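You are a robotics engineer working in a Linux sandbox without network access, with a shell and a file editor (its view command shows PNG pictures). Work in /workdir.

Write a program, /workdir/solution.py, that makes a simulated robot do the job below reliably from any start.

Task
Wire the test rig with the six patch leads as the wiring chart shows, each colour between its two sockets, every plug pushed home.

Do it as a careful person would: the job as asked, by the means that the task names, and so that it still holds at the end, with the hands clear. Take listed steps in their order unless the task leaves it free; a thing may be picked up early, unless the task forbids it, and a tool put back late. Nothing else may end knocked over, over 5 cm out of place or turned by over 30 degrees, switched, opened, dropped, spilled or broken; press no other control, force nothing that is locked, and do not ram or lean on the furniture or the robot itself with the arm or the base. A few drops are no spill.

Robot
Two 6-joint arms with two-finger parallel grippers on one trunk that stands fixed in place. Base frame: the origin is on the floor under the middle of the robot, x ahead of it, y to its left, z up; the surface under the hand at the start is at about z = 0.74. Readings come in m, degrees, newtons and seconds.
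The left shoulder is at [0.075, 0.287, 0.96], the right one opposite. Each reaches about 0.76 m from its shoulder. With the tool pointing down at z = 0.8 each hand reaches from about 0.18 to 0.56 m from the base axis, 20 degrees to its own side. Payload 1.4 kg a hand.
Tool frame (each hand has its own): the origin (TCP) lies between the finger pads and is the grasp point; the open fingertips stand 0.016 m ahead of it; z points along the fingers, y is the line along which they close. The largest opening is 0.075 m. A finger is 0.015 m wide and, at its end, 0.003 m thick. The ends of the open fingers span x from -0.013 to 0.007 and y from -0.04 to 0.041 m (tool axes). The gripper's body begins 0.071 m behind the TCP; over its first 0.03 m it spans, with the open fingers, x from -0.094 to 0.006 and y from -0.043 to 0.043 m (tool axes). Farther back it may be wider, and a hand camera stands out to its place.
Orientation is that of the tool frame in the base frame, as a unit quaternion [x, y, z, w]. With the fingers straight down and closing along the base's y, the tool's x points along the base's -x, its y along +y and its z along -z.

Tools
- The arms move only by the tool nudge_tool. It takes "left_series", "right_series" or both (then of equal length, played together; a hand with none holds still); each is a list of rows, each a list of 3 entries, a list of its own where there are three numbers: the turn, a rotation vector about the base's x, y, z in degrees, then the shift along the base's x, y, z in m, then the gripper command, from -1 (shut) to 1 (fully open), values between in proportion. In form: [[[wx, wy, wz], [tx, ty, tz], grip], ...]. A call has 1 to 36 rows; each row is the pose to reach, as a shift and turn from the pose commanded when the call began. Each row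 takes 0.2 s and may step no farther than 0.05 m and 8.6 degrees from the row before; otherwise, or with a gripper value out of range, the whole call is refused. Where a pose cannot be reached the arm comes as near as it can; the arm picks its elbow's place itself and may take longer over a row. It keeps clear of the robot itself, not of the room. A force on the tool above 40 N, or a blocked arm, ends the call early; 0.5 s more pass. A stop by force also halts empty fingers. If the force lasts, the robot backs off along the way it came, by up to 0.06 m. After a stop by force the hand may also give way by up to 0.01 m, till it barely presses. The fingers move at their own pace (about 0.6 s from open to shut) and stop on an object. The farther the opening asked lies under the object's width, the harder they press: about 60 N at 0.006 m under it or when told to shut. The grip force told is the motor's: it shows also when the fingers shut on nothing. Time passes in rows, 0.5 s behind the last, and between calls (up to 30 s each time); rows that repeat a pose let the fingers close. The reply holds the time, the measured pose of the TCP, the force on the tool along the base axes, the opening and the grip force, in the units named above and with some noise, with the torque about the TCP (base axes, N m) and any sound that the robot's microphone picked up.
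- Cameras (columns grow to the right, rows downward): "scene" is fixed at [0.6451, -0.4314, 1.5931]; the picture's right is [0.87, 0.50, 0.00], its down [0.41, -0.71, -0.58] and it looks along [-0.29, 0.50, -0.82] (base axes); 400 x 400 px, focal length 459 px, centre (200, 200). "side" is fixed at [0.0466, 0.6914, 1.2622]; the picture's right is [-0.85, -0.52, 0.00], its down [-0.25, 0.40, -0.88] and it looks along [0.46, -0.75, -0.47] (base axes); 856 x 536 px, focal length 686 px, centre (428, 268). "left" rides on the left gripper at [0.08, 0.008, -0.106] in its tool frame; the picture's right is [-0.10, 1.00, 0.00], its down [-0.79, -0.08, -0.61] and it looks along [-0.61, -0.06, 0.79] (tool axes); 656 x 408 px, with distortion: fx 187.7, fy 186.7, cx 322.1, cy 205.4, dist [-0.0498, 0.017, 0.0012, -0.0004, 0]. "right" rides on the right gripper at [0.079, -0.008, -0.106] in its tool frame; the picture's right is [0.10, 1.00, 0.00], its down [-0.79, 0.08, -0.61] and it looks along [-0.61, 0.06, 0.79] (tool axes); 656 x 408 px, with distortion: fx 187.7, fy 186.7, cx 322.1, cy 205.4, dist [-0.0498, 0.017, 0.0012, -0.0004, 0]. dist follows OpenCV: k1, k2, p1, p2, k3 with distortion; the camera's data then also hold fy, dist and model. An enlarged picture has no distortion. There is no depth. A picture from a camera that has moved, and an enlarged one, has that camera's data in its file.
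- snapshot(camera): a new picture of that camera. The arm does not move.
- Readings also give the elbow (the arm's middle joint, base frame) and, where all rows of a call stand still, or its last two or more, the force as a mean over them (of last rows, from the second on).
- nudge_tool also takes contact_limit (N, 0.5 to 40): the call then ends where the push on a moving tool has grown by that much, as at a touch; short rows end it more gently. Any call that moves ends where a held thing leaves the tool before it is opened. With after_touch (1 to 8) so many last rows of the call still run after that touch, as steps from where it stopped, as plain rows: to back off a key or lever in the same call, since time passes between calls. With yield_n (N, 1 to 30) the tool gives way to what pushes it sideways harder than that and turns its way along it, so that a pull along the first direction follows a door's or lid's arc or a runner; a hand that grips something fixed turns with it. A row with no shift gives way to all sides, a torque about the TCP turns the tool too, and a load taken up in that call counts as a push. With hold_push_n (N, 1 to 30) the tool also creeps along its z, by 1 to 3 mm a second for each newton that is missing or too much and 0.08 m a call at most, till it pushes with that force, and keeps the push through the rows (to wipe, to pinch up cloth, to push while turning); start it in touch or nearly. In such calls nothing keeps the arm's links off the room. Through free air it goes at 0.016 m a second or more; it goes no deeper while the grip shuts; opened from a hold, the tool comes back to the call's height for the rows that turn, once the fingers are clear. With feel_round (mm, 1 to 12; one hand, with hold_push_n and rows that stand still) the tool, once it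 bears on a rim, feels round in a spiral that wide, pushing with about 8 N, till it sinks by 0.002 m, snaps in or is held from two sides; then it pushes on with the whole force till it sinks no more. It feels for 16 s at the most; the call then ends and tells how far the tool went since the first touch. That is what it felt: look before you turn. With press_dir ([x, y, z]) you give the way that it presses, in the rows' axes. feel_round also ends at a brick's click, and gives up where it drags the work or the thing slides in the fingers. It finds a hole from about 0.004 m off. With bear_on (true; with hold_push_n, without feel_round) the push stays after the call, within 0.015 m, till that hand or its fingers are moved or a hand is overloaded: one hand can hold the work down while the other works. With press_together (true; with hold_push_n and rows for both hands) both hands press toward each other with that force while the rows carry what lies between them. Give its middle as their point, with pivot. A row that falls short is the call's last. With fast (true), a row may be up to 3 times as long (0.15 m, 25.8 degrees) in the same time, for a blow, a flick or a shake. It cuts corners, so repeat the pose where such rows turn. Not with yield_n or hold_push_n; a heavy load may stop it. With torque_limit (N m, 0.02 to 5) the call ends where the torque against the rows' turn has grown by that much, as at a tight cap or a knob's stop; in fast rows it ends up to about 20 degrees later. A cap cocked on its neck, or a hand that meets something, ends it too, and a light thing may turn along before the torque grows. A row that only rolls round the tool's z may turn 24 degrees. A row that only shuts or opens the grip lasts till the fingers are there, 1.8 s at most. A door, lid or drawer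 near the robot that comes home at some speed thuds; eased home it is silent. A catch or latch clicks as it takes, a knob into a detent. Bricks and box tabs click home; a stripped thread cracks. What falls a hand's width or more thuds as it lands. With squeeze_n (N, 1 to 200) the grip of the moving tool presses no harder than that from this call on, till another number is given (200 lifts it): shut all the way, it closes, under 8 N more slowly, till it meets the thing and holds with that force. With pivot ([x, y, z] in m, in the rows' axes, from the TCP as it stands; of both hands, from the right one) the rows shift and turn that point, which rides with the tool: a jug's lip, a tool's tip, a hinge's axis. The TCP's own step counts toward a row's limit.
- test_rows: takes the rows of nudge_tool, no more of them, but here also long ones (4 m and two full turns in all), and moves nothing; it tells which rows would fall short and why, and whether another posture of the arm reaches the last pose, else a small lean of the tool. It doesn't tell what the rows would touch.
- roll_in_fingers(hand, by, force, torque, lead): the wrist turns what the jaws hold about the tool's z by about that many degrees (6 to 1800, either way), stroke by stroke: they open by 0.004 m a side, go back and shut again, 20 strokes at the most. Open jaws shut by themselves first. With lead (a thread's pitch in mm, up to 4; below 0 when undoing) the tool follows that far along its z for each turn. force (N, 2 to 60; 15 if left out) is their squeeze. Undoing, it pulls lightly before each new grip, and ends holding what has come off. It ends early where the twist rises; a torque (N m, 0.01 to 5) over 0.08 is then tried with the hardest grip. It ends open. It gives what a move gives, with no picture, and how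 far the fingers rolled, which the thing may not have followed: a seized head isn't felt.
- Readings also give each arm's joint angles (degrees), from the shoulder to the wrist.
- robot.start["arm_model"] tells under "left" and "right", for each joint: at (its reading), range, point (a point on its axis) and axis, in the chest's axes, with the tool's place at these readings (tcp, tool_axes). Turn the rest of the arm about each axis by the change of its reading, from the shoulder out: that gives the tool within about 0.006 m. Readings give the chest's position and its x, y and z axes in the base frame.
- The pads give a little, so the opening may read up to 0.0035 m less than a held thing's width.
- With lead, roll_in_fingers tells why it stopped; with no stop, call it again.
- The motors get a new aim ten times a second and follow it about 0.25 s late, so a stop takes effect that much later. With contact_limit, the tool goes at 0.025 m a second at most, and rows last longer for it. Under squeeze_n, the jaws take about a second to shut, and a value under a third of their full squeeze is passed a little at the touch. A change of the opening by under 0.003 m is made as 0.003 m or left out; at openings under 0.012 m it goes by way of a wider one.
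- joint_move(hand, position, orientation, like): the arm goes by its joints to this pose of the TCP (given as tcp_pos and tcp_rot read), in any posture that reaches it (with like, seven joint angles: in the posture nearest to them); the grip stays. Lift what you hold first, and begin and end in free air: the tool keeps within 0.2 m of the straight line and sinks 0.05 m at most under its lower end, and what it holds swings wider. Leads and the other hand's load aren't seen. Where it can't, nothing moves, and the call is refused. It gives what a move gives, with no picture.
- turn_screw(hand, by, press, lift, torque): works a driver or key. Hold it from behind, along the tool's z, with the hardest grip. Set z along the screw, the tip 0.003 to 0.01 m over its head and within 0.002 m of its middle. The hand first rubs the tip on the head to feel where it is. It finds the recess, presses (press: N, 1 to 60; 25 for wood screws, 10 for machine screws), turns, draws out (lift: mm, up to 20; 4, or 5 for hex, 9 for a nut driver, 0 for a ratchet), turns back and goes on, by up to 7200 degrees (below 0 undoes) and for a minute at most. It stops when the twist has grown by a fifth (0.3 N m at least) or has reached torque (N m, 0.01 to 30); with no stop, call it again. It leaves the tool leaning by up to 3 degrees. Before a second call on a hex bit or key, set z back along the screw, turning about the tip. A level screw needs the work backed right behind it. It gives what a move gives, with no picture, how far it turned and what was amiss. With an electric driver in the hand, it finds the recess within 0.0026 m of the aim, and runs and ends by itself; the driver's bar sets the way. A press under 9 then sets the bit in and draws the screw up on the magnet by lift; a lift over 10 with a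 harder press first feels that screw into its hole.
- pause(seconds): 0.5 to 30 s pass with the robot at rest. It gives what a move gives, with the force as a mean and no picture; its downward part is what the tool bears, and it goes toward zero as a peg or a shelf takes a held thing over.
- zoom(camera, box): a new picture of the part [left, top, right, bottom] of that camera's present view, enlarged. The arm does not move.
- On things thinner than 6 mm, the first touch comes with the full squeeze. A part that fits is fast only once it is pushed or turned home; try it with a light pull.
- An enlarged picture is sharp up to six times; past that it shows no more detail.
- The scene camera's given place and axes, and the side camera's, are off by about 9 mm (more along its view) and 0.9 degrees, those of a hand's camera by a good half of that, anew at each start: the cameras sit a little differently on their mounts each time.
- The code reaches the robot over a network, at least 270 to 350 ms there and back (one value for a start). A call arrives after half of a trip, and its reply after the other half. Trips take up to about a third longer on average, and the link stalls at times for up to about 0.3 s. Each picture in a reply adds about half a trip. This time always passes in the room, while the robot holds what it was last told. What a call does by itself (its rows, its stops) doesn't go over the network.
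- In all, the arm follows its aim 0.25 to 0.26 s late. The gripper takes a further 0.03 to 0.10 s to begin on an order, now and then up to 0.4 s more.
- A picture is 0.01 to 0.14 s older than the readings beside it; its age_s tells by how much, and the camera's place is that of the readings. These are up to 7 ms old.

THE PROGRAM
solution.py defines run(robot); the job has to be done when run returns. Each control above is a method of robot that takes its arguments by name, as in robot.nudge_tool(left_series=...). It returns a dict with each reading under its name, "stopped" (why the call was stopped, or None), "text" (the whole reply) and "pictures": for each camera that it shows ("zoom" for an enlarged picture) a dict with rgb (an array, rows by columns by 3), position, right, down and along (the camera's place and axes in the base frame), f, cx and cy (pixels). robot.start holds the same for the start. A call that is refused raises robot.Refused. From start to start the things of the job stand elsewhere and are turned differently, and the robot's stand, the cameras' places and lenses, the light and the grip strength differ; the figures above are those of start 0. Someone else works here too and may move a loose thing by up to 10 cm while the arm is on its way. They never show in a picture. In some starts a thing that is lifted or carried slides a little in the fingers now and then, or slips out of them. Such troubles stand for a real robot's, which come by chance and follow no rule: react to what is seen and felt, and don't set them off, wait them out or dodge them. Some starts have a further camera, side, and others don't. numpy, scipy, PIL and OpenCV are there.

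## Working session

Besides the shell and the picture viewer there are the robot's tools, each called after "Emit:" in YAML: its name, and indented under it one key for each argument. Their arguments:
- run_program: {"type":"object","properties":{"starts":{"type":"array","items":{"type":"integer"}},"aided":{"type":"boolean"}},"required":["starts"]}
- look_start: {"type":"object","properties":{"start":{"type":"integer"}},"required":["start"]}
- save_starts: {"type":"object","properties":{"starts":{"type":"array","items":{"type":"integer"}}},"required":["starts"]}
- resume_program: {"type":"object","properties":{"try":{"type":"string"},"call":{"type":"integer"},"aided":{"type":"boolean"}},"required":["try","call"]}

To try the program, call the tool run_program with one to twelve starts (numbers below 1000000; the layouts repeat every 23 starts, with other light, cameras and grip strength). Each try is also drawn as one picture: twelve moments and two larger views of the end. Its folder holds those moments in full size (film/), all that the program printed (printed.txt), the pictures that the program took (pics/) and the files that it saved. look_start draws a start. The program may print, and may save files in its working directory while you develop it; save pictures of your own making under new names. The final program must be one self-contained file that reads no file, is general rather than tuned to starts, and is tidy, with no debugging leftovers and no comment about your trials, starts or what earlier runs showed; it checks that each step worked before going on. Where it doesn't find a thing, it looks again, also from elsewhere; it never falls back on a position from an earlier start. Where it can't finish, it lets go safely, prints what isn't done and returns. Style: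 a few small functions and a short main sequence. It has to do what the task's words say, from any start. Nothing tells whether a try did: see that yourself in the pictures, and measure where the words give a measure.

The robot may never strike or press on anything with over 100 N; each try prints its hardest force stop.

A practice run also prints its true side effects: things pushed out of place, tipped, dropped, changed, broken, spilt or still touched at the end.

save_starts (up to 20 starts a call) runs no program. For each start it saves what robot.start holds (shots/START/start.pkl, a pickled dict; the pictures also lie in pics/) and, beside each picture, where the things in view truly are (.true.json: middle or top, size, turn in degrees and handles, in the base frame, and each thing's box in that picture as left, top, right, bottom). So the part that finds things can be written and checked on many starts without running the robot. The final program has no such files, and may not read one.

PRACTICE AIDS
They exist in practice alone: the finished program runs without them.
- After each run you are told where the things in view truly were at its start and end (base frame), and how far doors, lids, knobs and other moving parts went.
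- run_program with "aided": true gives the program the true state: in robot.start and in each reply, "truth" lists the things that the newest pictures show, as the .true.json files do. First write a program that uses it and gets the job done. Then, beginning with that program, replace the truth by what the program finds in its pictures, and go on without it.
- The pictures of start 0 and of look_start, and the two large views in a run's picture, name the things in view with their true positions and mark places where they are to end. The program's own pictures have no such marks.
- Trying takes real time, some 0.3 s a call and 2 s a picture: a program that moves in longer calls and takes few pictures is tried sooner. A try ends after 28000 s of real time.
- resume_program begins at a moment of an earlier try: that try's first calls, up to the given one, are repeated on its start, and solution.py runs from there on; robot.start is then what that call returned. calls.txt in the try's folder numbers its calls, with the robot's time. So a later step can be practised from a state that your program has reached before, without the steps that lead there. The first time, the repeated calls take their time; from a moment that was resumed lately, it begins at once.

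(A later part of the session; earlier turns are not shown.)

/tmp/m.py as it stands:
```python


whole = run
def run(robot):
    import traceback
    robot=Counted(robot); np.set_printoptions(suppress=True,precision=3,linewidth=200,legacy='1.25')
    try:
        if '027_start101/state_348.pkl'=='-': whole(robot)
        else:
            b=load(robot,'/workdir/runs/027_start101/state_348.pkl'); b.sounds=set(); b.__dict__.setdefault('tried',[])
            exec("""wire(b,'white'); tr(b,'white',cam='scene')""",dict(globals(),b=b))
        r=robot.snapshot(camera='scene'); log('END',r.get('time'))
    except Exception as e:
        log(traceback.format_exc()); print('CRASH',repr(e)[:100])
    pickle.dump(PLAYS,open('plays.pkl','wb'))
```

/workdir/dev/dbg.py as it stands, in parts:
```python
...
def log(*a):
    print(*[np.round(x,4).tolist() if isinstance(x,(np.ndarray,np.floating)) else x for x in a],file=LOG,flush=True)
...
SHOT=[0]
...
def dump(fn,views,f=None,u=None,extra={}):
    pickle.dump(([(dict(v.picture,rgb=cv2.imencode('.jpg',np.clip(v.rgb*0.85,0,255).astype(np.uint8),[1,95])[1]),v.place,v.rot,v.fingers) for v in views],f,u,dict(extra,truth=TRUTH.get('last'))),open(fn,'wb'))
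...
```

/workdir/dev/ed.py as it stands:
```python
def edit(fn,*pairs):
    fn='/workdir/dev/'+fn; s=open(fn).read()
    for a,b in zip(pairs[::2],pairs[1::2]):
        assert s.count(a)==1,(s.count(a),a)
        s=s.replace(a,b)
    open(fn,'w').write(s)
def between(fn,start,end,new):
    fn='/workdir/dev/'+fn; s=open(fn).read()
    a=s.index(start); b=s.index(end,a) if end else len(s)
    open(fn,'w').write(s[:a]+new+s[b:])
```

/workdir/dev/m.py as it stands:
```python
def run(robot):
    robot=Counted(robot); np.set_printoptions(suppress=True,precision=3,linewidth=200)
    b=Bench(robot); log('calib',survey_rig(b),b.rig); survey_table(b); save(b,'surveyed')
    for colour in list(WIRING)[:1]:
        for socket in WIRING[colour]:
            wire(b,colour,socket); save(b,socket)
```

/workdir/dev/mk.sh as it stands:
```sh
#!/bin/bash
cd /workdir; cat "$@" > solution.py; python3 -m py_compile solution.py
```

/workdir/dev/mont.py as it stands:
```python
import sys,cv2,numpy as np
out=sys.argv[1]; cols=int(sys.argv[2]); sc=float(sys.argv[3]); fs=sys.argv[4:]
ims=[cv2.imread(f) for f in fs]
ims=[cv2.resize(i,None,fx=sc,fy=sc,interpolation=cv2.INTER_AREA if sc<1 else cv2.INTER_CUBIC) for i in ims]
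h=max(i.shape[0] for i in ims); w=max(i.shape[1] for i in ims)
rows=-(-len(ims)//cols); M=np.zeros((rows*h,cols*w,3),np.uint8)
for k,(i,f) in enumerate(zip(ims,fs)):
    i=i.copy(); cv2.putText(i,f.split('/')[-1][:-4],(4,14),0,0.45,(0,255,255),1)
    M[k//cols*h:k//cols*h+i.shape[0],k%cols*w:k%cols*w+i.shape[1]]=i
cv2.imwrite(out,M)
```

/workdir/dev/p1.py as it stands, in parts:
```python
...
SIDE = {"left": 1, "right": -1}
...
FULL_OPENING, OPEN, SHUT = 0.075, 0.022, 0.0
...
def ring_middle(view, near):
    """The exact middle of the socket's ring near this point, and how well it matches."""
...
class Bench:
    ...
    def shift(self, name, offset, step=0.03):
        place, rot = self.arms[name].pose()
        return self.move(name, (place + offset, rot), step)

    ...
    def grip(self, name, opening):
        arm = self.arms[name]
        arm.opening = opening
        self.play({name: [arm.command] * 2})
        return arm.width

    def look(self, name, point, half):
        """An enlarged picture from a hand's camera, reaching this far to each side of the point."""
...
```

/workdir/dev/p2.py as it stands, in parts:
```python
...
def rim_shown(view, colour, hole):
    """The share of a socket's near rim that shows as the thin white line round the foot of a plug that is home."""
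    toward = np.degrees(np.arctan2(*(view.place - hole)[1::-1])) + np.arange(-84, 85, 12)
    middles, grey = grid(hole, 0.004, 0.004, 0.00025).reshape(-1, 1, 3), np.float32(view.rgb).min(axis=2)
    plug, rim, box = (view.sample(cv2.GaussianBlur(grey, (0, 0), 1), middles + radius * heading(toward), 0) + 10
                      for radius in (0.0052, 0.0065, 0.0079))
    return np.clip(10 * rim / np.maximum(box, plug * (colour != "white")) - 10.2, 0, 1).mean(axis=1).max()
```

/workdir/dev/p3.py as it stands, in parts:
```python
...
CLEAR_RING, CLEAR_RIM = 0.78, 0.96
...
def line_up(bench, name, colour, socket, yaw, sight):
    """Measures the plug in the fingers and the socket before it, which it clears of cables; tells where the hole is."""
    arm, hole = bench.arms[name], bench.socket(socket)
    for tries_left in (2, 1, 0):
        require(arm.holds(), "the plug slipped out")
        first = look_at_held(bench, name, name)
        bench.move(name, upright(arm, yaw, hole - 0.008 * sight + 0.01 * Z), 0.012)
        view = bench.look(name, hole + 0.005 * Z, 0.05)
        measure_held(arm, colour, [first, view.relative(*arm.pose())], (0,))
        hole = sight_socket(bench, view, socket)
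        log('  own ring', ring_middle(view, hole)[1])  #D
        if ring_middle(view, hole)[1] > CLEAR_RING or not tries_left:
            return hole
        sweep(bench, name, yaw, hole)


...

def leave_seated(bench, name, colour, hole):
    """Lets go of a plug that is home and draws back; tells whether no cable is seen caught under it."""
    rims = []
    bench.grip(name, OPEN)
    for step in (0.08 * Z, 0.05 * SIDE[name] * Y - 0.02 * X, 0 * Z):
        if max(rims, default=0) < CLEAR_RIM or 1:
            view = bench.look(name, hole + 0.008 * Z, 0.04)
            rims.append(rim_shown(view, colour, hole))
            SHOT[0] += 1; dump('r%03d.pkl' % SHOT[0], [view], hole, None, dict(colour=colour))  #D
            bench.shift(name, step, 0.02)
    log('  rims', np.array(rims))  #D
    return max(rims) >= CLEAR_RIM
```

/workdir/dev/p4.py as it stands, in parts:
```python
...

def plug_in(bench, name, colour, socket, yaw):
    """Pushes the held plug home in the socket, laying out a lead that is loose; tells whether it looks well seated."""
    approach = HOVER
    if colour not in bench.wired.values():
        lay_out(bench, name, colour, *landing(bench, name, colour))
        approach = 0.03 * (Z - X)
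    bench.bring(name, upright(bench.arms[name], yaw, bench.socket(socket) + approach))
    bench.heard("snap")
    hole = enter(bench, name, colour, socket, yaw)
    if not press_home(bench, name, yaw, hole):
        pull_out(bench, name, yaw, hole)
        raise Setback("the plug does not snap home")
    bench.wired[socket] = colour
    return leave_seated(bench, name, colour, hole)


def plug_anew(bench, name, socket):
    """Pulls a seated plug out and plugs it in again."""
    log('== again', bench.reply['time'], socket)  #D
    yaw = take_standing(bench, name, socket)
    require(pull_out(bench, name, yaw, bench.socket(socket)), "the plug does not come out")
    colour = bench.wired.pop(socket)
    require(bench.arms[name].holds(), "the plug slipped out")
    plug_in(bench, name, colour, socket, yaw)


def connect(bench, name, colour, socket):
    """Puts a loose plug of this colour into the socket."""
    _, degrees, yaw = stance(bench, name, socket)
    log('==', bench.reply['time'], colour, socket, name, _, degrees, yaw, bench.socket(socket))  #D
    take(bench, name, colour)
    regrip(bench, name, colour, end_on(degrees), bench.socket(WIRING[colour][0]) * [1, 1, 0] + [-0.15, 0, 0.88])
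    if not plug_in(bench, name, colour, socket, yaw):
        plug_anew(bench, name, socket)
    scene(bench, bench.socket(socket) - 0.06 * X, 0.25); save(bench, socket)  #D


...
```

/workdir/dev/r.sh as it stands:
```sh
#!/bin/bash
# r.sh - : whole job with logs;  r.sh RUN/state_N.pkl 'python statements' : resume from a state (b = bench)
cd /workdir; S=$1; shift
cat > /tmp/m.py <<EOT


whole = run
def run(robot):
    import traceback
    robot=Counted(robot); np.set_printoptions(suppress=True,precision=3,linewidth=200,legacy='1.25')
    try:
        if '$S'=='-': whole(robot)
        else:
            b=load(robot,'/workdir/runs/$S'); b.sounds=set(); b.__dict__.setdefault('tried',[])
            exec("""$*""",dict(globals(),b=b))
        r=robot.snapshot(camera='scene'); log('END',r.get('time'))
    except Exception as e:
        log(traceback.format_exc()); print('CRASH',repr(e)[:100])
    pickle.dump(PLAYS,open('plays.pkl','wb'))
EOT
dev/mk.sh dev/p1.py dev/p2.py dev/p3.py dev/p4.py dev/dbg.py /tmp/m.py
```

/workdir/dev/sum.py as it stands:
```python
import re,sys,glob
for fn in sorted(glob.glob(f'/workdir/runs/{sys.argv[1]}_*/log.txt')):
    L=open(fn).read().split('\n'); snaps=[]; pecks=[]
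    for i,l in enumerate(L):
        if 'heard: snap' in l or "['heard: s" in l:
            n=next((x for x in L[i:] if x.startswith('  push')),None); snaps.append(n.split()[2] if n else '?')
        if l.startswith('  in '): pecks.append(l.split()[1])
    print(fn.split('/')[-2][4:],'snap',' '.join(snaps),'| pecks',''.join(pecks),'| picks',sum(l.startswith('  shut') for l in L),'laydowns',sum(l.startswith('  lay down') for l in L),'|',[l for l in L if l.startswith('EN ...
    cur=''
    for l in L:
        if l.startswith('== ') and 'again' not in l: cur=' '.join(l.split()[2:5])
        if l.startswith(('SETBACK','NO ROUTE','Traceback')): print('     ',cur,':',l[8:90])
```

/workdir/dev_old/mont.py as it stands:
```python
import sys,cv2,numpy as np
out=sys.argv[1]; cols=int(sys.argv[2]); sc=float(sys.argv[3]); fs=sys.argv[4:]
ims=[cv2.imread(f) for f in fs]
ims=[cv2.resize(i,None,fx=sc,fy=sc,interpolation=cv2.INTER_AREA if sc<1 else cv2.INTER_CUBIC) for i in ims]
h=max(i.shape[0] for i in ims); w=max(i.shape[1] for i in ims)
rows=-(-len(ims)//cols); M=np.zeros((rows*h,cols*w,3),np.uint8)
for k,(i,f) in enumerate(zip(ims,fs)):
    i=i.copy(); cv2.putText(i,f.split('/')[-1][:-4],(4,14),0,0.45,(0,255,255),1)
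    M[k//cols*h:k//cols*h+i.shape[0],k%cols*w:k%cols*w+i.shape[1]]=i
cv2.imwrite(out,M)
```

```bash
cd /workdir && grep -v "option\|located\|lay \|push" runs/029_start101/log.txt | cut -c1-150; cat dev/ov.sh; ls runs/029_start101/*.jpg | xargs -n1 basename | tr '\n' ' '
```

```text
== 682.8 white left right 0.0608 20 200 [0.4498, -0.0963, 0.7766]
  shut 702.0 left -64.8073 [0.002] [-0.2206, 0.2818, 1.5827] 0.0106
  shut 741.9 right 88.2051 [0.0018] [-2.1501, -1.6603, 1.2893] 0.0104
  meeting 0.5126 [0.2998, -0.0963, 0.88] [0.28, 0.0, 0.9] [0.2745, 0.2304, -0.9336] 1
  held [1.9803, -0.9241, 1.0012] slant 88.1 87.0 0.2052 0.9375
  vise 775.1 [0.0013] [-0.0019, -0.0, 0.0111] 0.0104
  regrip 782.5 [0.0008] [-0.5146, -0.0, 0.0275] 0.0108
  held [-0.6602, -0.9666, -1.9254] slant 20.0 20.0 -0.0787 0.9375
  ring [-0.0755, -0.2967, 0.0] 0.9244
  own ring 0.9269000291824341
  down 0 [0.0, 0.0, 0.0] [3.7525, 0.0078, 0.0] -2.38
  in 0 [0.4253, -2.226, -7.1875]
NOTE 812.9 None ['heard: snap']
  rims [1.0, 1.0, 1.0]
STATE 419 left
== 824.8 white speaker left right 0.0561 20 210 [0.5148, -0.0497, 0.7766]
  shut 841.6 right 81.583 [0.0009] [0.2607, -2.107, 1.9251] 0.0104
  meeting 0.5273 [0.2998, -0.0963, 0.88] [0.28, -0.04, 0.9] [0.2745, 0.2304, -0.9336] 1
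  held [2.8156, -1.0291, 0.5275] slant 81.4 80.9 0.1642 0.8125
  vise 859.7 [0.0013] [-0.0004, -0.0, 0.0097] 0.0104
  regrip 867.4 [0.0015] [-0.9932, -0.0, 0.8757] 0.0106
  held [-0.3502, -1.0549, -0.8645] slant 20.0 20.0 -0.1891 0.4375
  ring [-0.453, -0.4491, 0.0] 0.9035
  own ring 0.9049000144004822
  down 0 [0.0, 0.0, 0.0] [3.1838, -0.5166, 0.0] -2.3508
  in 0 [-0.004, -1.9218, -8.7144]
NOTE 891.9 None ['heard: snap']
  rims [1.0, 1.0, 0.9433000087738037]
STATE 463 speaker left
  truth  [([0.448, -0.088, 0.783], -47.0, 0), ([0.512, -0.04, 0.783], 144.0, 0)]  
END None
#!/bin/bash
# ov.sh cols scale pattern... : montage of files in run dir D
cd /workdir; D=${D:-$(ls -td runs/*/ | head -1)}; c=$1; s=$2; shift 2; fs=""; for p in "$@"; do fs="$fs $(ls $D/$p)"; done; python3 dev/mont.py v/a.png $c $s $fs
o001_white.jpg o002_scene.jpg o003_white.jpg o004_scene.jpg o005_white.jpg o006_scene.jpg o007_scene.jpg o008_white.jpg o012_scene.jpg o013_white.jpg o014_white.jpg o015_scene.jpg o016_white.jpg o020_scene.jpg 
```

```bash
cd /workdir && dev/r.sh 027_start101/state_419.pkl "plug_anew(b,'right','left'); tr(b,'white',cam='scene')"
```

```text
(no output)
```

Emit:
resume_program:
  try: "027_start101"
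  call: 419
  aided: true

```text
start 101: the program ran to its end; ended at 868 s after 32 calls; force stops 0; side effects: none; picture: runs/030_start101/film.png
truly, at the start (base frame, m): red patch lead middle [0.451, -0.276, 0.742]; red plug middle [0.559, -0.25, 0.746], turned 113.0 degrees; red plug middle [0.546, -0.219, 0.746], turned 113.0 degrees; orange patch lead middle [0.427, 0.277, 0.742]; orange plug middle [0.536, 0.294, 0.746], turned 108.0 degrees; orange plug middle [0.526, 0.327, 0.746], turned 108.0 degrees; black patch lead middle [0.372, 0.07, 0.742]; black plug middle [0.351, 0.18, 0.746], turned -153.0 degrees; black plug middle [0.32, 0.165, 0.746], turned -153.0 degrees; yellow patch lead middle [0.336, 0.016, 0.742]; yellow plug middle [0.304, -0.082, 0.746], turned -25.0 degrees; yellow plug middle [0.335, -0.096, 0.746], turned -25.0 degrees; white patch lead middle [0.327, 0.262, 0.744]; white plug middle [0.437, 0.244, 0.746], turned 90.0 degrees; white plug middle [0.437, 0.277, 0.746], turned 89.0 degrees; blue patch lead middle [0.309, -0.181, 0.742]
truly, at the end (base frame, m): red patch lead middle [0.451, -0.276, 0.742]; red plug middle [0.559, -0.25, 0.746], turned 113.0 degrees; red plug middle [0.546, -0.219, 0.746], turned 113.0 degrees; orange patch lead middle [0.21, -0.011, 0.741]; orange plug middle [0.304, -0.013, 0.746], turned -104.0 degrees; orange plug middle [0.319, 0.025, 0.749], turned -66.0 degrees; black patch lead middle [0.469, 0.061, 0.814]; black plug middle [0.512, 0.132, 0.783], turned 93.0 degrees; black plug middle [0.448, 0.029, 0.783], turned -97.0 degrees; yellow patch lead middle [0.501, 0.015, 0.799]; yellow plug middle [0.448, -0.01, 0.783], turned 74.0 degrees; yellow plug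 middle [0.512, 0.046, 0.783], turned 38.0 degrees; white patch lead middle [0.437, -0.058, 0.79]; white plug middle [0.3, -0.096, 0.748], turned -67.0 degrees; white plug middle [0.448, -0.088, 0.783], turned -47.0 degrees; blue patch lead middle [0.463, -0.062, 0.802]
```

```bash
cd /workdir && cut -c1-150 runs/030_start101/log.txt; ls runs/030_start101/*.jpg | xargs -n1 basename | tr '\n' ' '; D=runs/030_start101 dev/ov.sh 2 0.9 "o*white.jpg"
```

```text
== again 815.7 left
  push 827.4 -6 [0.0, 0.0] [0.4279, -0.9776, -4.413] [-1.3, -0.4, -8.2] 0.0106
  push 829.0 -9 [0.0, 0.0] [0.4415, -0.2679, -3.9975] [1.5, 1.3, -11.5] 0.0106
  push 830.6 -12 [0.0, 0.0] [1.0418, 0.3195, -4.661] [-0.9, -1.1, -12.1] 0.0106
  push 832.2 -15 [0.0, 0.0] [1.2658, -0.362, -4.0708] [1.4, 0.6, -14.5] 0.0106
NOTE 833.8 None ['heard: pop']
  push 833.8 -18 [0.0, 0.0] [-0.1149, 0.6921, 11.3219] [-2.1, -1.6, -7.2] 0.0106
  lay out right [0.2815, -0.1763] [-0.9031, -0.4294] 0.1753 [0.3069, -0.1549, 1.0549] [-0.461, -0.3868, 0.7986] [-0.4172, -0.3501, -0.8387]
  held [-0.0697, -0.9084, -0.5662] slant 20.0 20.2 -0.0032 0.875
  ring [0.4283, -0.1882, 0.0] 0.9237
  own ring 0.9266999959945679
  down 0 [0.0, 0.0, 0.0] [1.0864, -0.4587, 0.0] -1.3936
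  push 852.3 11 [0.0, 0.0] [-0.7095, -2.3994, -3.7468] [3.3, 1.4, 10.1] 0.0106
  in 0 [-0.8471, -2.6763, -9.7468]
NOTE 854.5 None ['heard: snap']
  push 854.5 22 [0.0, 0.0] [1.7235, -1.3268, -0.5856] [1.2, -0.9, 21.0] 0.0106
  push 856.3 27 [0.0, 0.0] [2.9512, -1.1505, -1.5361] [1.1, -0.1, 26.1] 0.0106
  push 859.1 2 [0.0, 0.0] [1.4423, 0.7246, -2.1084] [0.0, -1.1, 1.3] 0.0106
  rims [1.0, 1.0, 1.0]
  truth  [([0.3, -0.096, 0.748], -67.0, 74), ([0.448, -0.088, 0.783], -47.0, 0)]  
END None
o001_scene.jpg o002_white.jpg 
```

View /workdir/v/a.png

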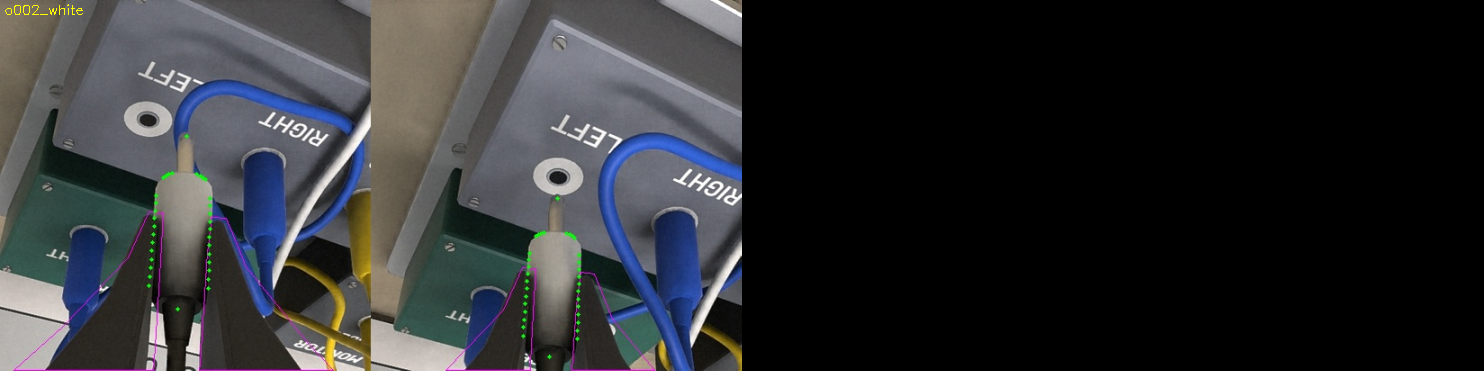

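```bash
cd /workdir && dev/r.sh 027_start95/state_465.pkl "connect(b,hand_for(b,'orange'),'orange','5 V'); tr(b,'orange',cam='scene')"
```

```text
(no output)
```

Emit:
resume_program:
  try: "027_start95"
  call: 465
  aided: true

```text
start 95: the program ran to its end; ended at 999 s after 64 calls; force stops 0; side effects: none; picture: runs/031_start95/film.png
truly, at the start (base frame, m): red patch lead middle [0.359, -0.277, 0.742]; red plug middle [0.46, -0.303, 0.746], turned 71.0 degrees; red plug middle [0.471, -0.271, 0.746], turned 71.0 degrees; orange patch lead middle [0.42, 0.285, 0.742]; orange plug middle [0.528, 0.257, 0.746], turned 84.0 degrees; orange plug middle [0.531, 0.291, 0.746], turned 84.0 degrees; black patch lead middle [0.368, -0.059, 0.742]; black plug middle [0.346, 0.051, 0.746], turned -155.0 degrees; black plug middle [0.315, 0.036, 0.746], turned -155.0 degrees; yellow patch lead middle [0.227, 0.054, 0.742]; yellow plug middle [0.242, -0.056, 0.746], turned 17.0 degrees; yellow plug middle [0.275, -0.046, 0.746], turned 17.0 degrees; white patch lead middle [0.382, 0.183, 0.742]; white plug middle [0.492, 0.169, 0.746], turned 92.0 degrees; white plug middle [0.491, 0.203, 0.746], turned 92.0 degrees; blue patch lead middle [0.279, -0.25, 0.742]
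truly, at the end (base frame, m): red patch lead middle [0.359, -0.277, 0.742]; red plug middle [0.46, -0.303, 0.746], turned 71.0 degrees; red plug middle [0.471, -0.271, 0.746], turned 71.0 degrees; orange patch lead middle [0.384, 0.09, 0.803]; orange plug middle [0.448, 0.018, 0.783], turned 82.0 degrees; orange plug middle [0.246, 0.082, 0.746], turned 98.0 degrees; black patch lead middle [0.468, 0.014, 0.807]; black plug middle [0.512, 0.082, 0.783], turned 90.0 degrees; black plug middle [0.448, -0.021, 0.783], turned -99.0 degrees; yellow patch lead middle [0.524, -0.034, 0.791]; yellow plug middle [0.512, -0.004, 0.783], turned -82.0 degrees; yellow plug middle [0.448, -0.06, 0.783], turned -38.0 degrees; white patch lead middle [0.534, -0.119, 0.82]; white plug middle [0.512, -0.09, 0.783], turned -82.0 degrees; white plug middle [0.448, -0.138, 0.783], turned -47.0 degrees; blue patch lead middle [0.479, -0.084, 0.81]
```

```bash
cd /workdir && D=$(ls -d runs/031*); grep -v "option\|located\|lay " $D/log.txt | cut -c1-150; ls $D/*.jpg | xargs -n1 basename | tr '\n' ' '; D=$D dev/ov.sh 2 0.9 "o*orange.jpg"
```

```text
== 889.1 orange 5 V left 0.0727 20 150 [0.4497, 0.0178, 0.7777]
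  shut 906.8 left -64.7086 [0.0018] [-1.4174, 0.0657, 1.1887] 0.0109
  meeting 0.1936 [0.2997, 0.0178, 0.88] [0.34, 0.0, 0.9] [0.6998, -0.5872, -0.4067] 1
  held [-0.0395, -1.1984, 0.0421] slant -64.6 -64.2 0.2694 0.6875
  vise 928.4 [0.0007] [-0.0016, 0.0, 0.0112] 0.0109
  regrip 936.0 [0.0012] [1.1793, 0.0, -0.1783] 0.0109
  held [0.0715, -0.8014, 0.1494] slant 20.0 20.0 0.4583 1.0
  ring [0.3254, -0.2739, 0.0] 0.8359
  own ring 0.41269999742507935
  sweep 962.4 [3.4991, -0.5436, 1.1124] [4.7, -2.1, 0.5]
  held [0.0063, -0.0136, -0.0676] slant 20.0 20.0 0.3466 0.75
  ring [0.4035, -0.4708, 0.0] 0.8332
  own ring 0.3971000015735626
  sweep 973.9 [2.7645, 0.1266, 1.2783] [4.9, -1.7, -0.6]
  held [0.0295, 0.0274, -0.08] slant 20.0 20.1 0.3585 0.75
  ring [-0.0231, -1.1116, 0.0] 0.829
  own ring 0.4036000072956085
  down 0 [0.0, 0.0, 0.0] [-0.7277, 0.6643, 0.0] 0.5586
  push 983.3 11 [0.0, 0.0] [0.2983, -0.8877, -2.5476] [-0.6, 1.2, 8.9] 0.0105
  in 0 [0.2059, -0.5728, -8.5476]
NOTE 985.5 None ['heard: snap']
  push 985.5 22 [0.0, 0.0] [1.8044, -0.2201, 0.0512] [0.5, 0.6, 21.9] 0.0105
  push 987.3 27 [0.0, 0.0] [2.7194, 0.2744, -1.8346] [0.4, -0.7, 25.8] 0.0105
  push 990.3 2 [0.0, 0.0] [0.319, -0.7877, -1.3867] [0.2, -0.2, 1.4] 0.0105
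  rims [0.733299970626831, 0.800000011920929, 1.0]
STATE 527 5 V
  truth  [([0.448, 0.018, 0.783], 82.0, 0), ([0.246, 0.082, 0.746], 98.0, 90)]  
END None
o001_orange.jpg o002_scene.jpg o003_orange.jpg o004_scene.jpg o005_scene.jpg o006_orange.jpg o007_orange.jpg o008_orange.jpg o012_scene.jpg 
```

View /workdir/v/a.png

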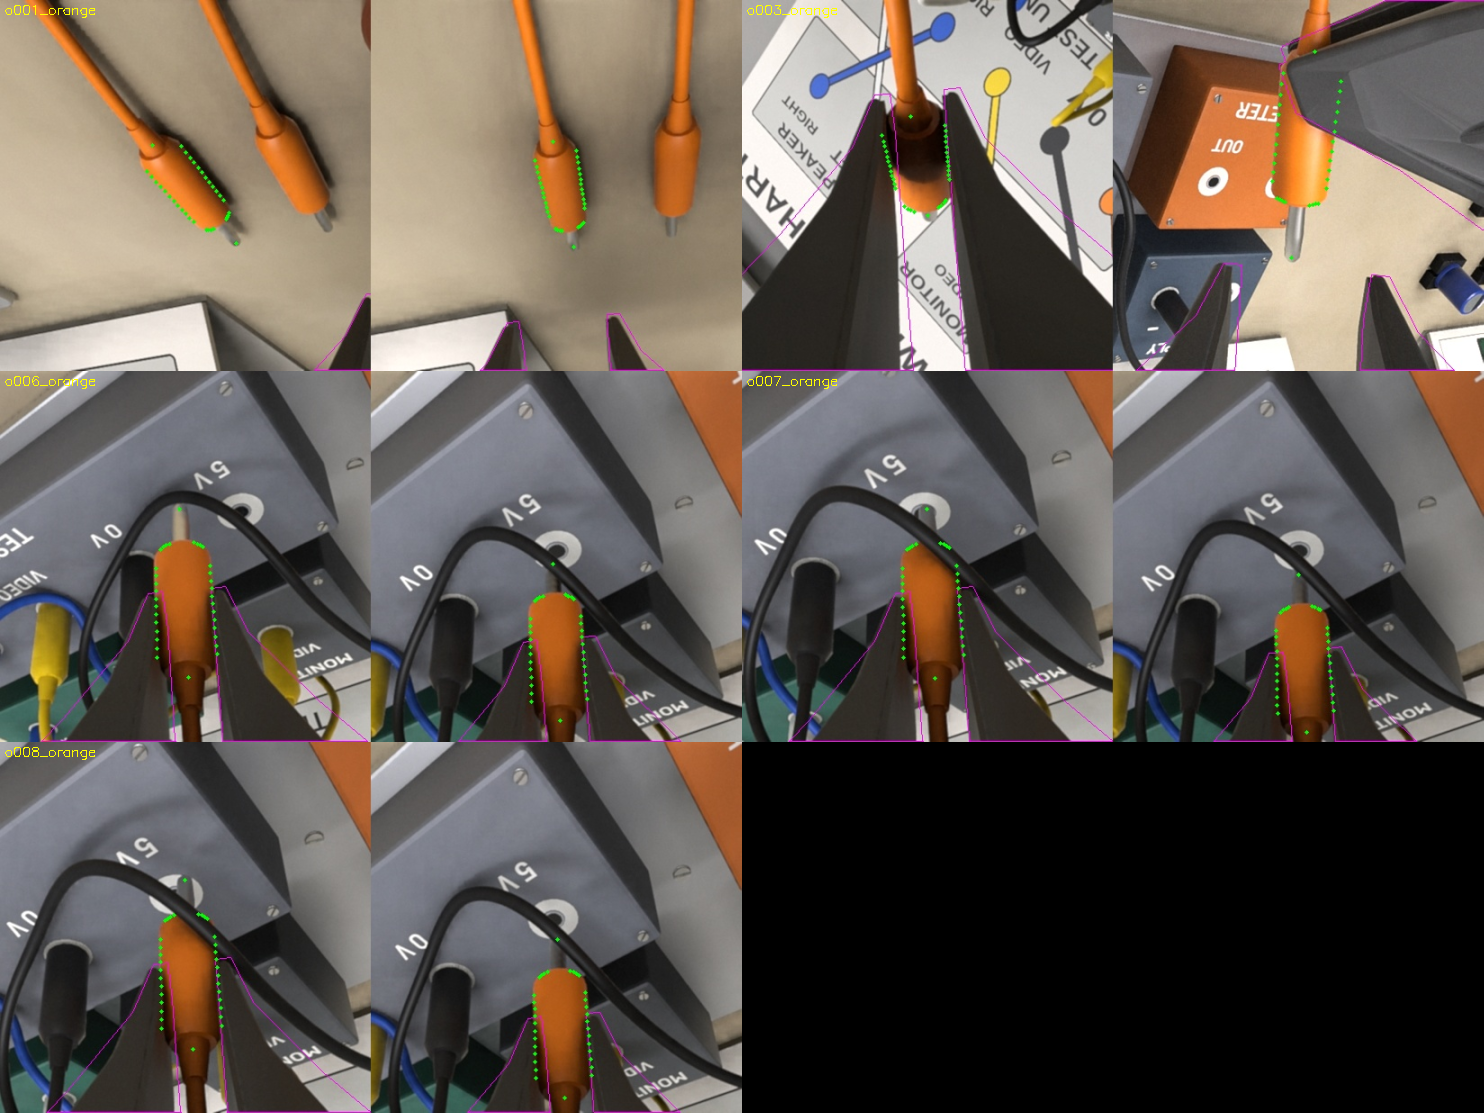

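```bash
cd /workdir && cat > /tmp/e.py <<'EOT'
import sys; sys.path.insert(0,'/workdir/dev')
from ed import *
edit('p3.py','for tries_left in (2, 1, 0):','for swept in (False, True):',
'if ring_middle(view, hole)[1] > CLEAR_RING or not tries_left:','if swept or ring_middle(view, hole)[1] > CLEAR_RING:',
"        if max(rims, default=0) < CLEAR_RIM or 1:\n            view = bench.look(name, hole + 0.008 * Z, 0.04)",
"        if max(rims, default=0) < CLEAR_RIM:\n            view = bench.look(name, hole + 0.008 * Z, 0.04)",
"            bench.shift(name, step, 0.02)\n","            if step[2] or max(rims) < CLEAR_RIM:\n                bench.shift(name, step, 0.02)\n")
between('p3.py','def leave_seated(',None,'''def leave_seated(bench, name, colour, hole):
    """Lets go of a plug that is home and draws back; tells whether one of three views shows no cable under it."""
    def clear():
        view = bench.look(name, hole + 0.008 * Z, 0.04)
        SHOT[0] += 1; dump('r%03d.pkl' % SHOT[0], [view], hole, None, dict(colour=colour)); log('  rim', rim_shown(view, colour, hole))  #D
        return rim_shown(view, colour, hole) >= CLEAR_RIM

    bench.grip(name, OPEN)
    seen = clear()
    bench.shift(name, 0.08 * Z, 0.02)
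    if seen or clear():
        return True
    bench.shift(name, 0.05 * SIDE[name] * Y - 0.02 * X, 0.02)
    return clear()
''')
edit('p4.py','''    """Pulls a seated plug out and plugs it in again."""''','''    """Pulls a seated plug out and plugs it in again; tells whether it looks well seated."""''',
'''    plug_in(bench, name, colour, socket, yaw)


def connect''','''    return plug_in(bench, name, colour, socket, yaw)


def connect''',
'''    if not plug_in(bench, name, colour, socket, yaw):
        plug_anew(bench, name, socket)
''','''    if not (plug_in(bench, name, colour, socket, yaw) or any(plug_anew(bench, name, socket) for _ in range(2))):
        print(f"The plug in {socket} snapped in, but a cable may be caught under it.")
''')
EOT
python3 /tmp/e.py; python3 dev/sum.py 027 | cut -c1-190 | grep -v "^   "; dev/r.sh -
```

```text
start100 snap 11 22 22 11 22 22 22 22 27 22 22 11 | pecks 000000012000 | picks 15 laydowns 3 | ['END None'] stops 1 reach 0
start101 snap 22 22 22 22 22 22 22 22 22 22 22 22 | pecks 100200000111 | picks 14 laydowns 2 | ['END None'] stops 0 reach 0
start102 snap 11 22 22 22 22 11 22 22 22 22 22 22 | pecks 000001110000 | picks 13 laydowns 1 | ['END None'] stops 0 reach 0
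start103 snap 22 22 11 22 30 22 22 22 22 22 22 | pecks 000220012221 | picks 45 laydowns 37 | ['END None'] stops 3 reach 33
start105 snap 22 30 22 22 22 22 22 22 22 22 22 22 | pecks 011000010000 | picks 15 laydowns 2 | ['END None'] stops 3 reach 0
start106 snap 22 22 22 22 22 22 22 22 22 30 22 | pecks 00000001010 | picks 11 laydowns 1 | ['END None'] stops 0 reach 2
start109 snap 22 22 22 11 22 22 22 27 22 22 22 22 | pecks 000000000000 | picks 14 laydowns 2 | ['END None'] stops 0 reach 0
start110 snap 22 22 22 22 22 22 22 30 22 22 | pecks 0300000000 | picks 11 laydowns 1 | ['END None'] stops 0 reach 0
start94 snap 22 22 22 22 22 22 22 22 22 22 22 22 | pecks 001000000001 | picks 13 laydowns 1 | ['END None'] stops 0 reach 0
start95 snap 22 22 22 22 22 22 22 22 22 22 22 22 | pecks 100000000000 | picks 15 laydowns 2 | ['END None'] stops 0 reach 0
start96 snap 22 22 30 11 27 22 27 22 22 22 22 22 | pecks 002100000000 | picks 13 laydowns 1 | ['END None'] stops 0 reach 1
start98 snap 22 11 22 22 22 22 22 22 22 22 22 22 22 22 | pecks 000009100000003 | picks 17 laydowns 5 | ['END None'] stops 0 reach 0
```

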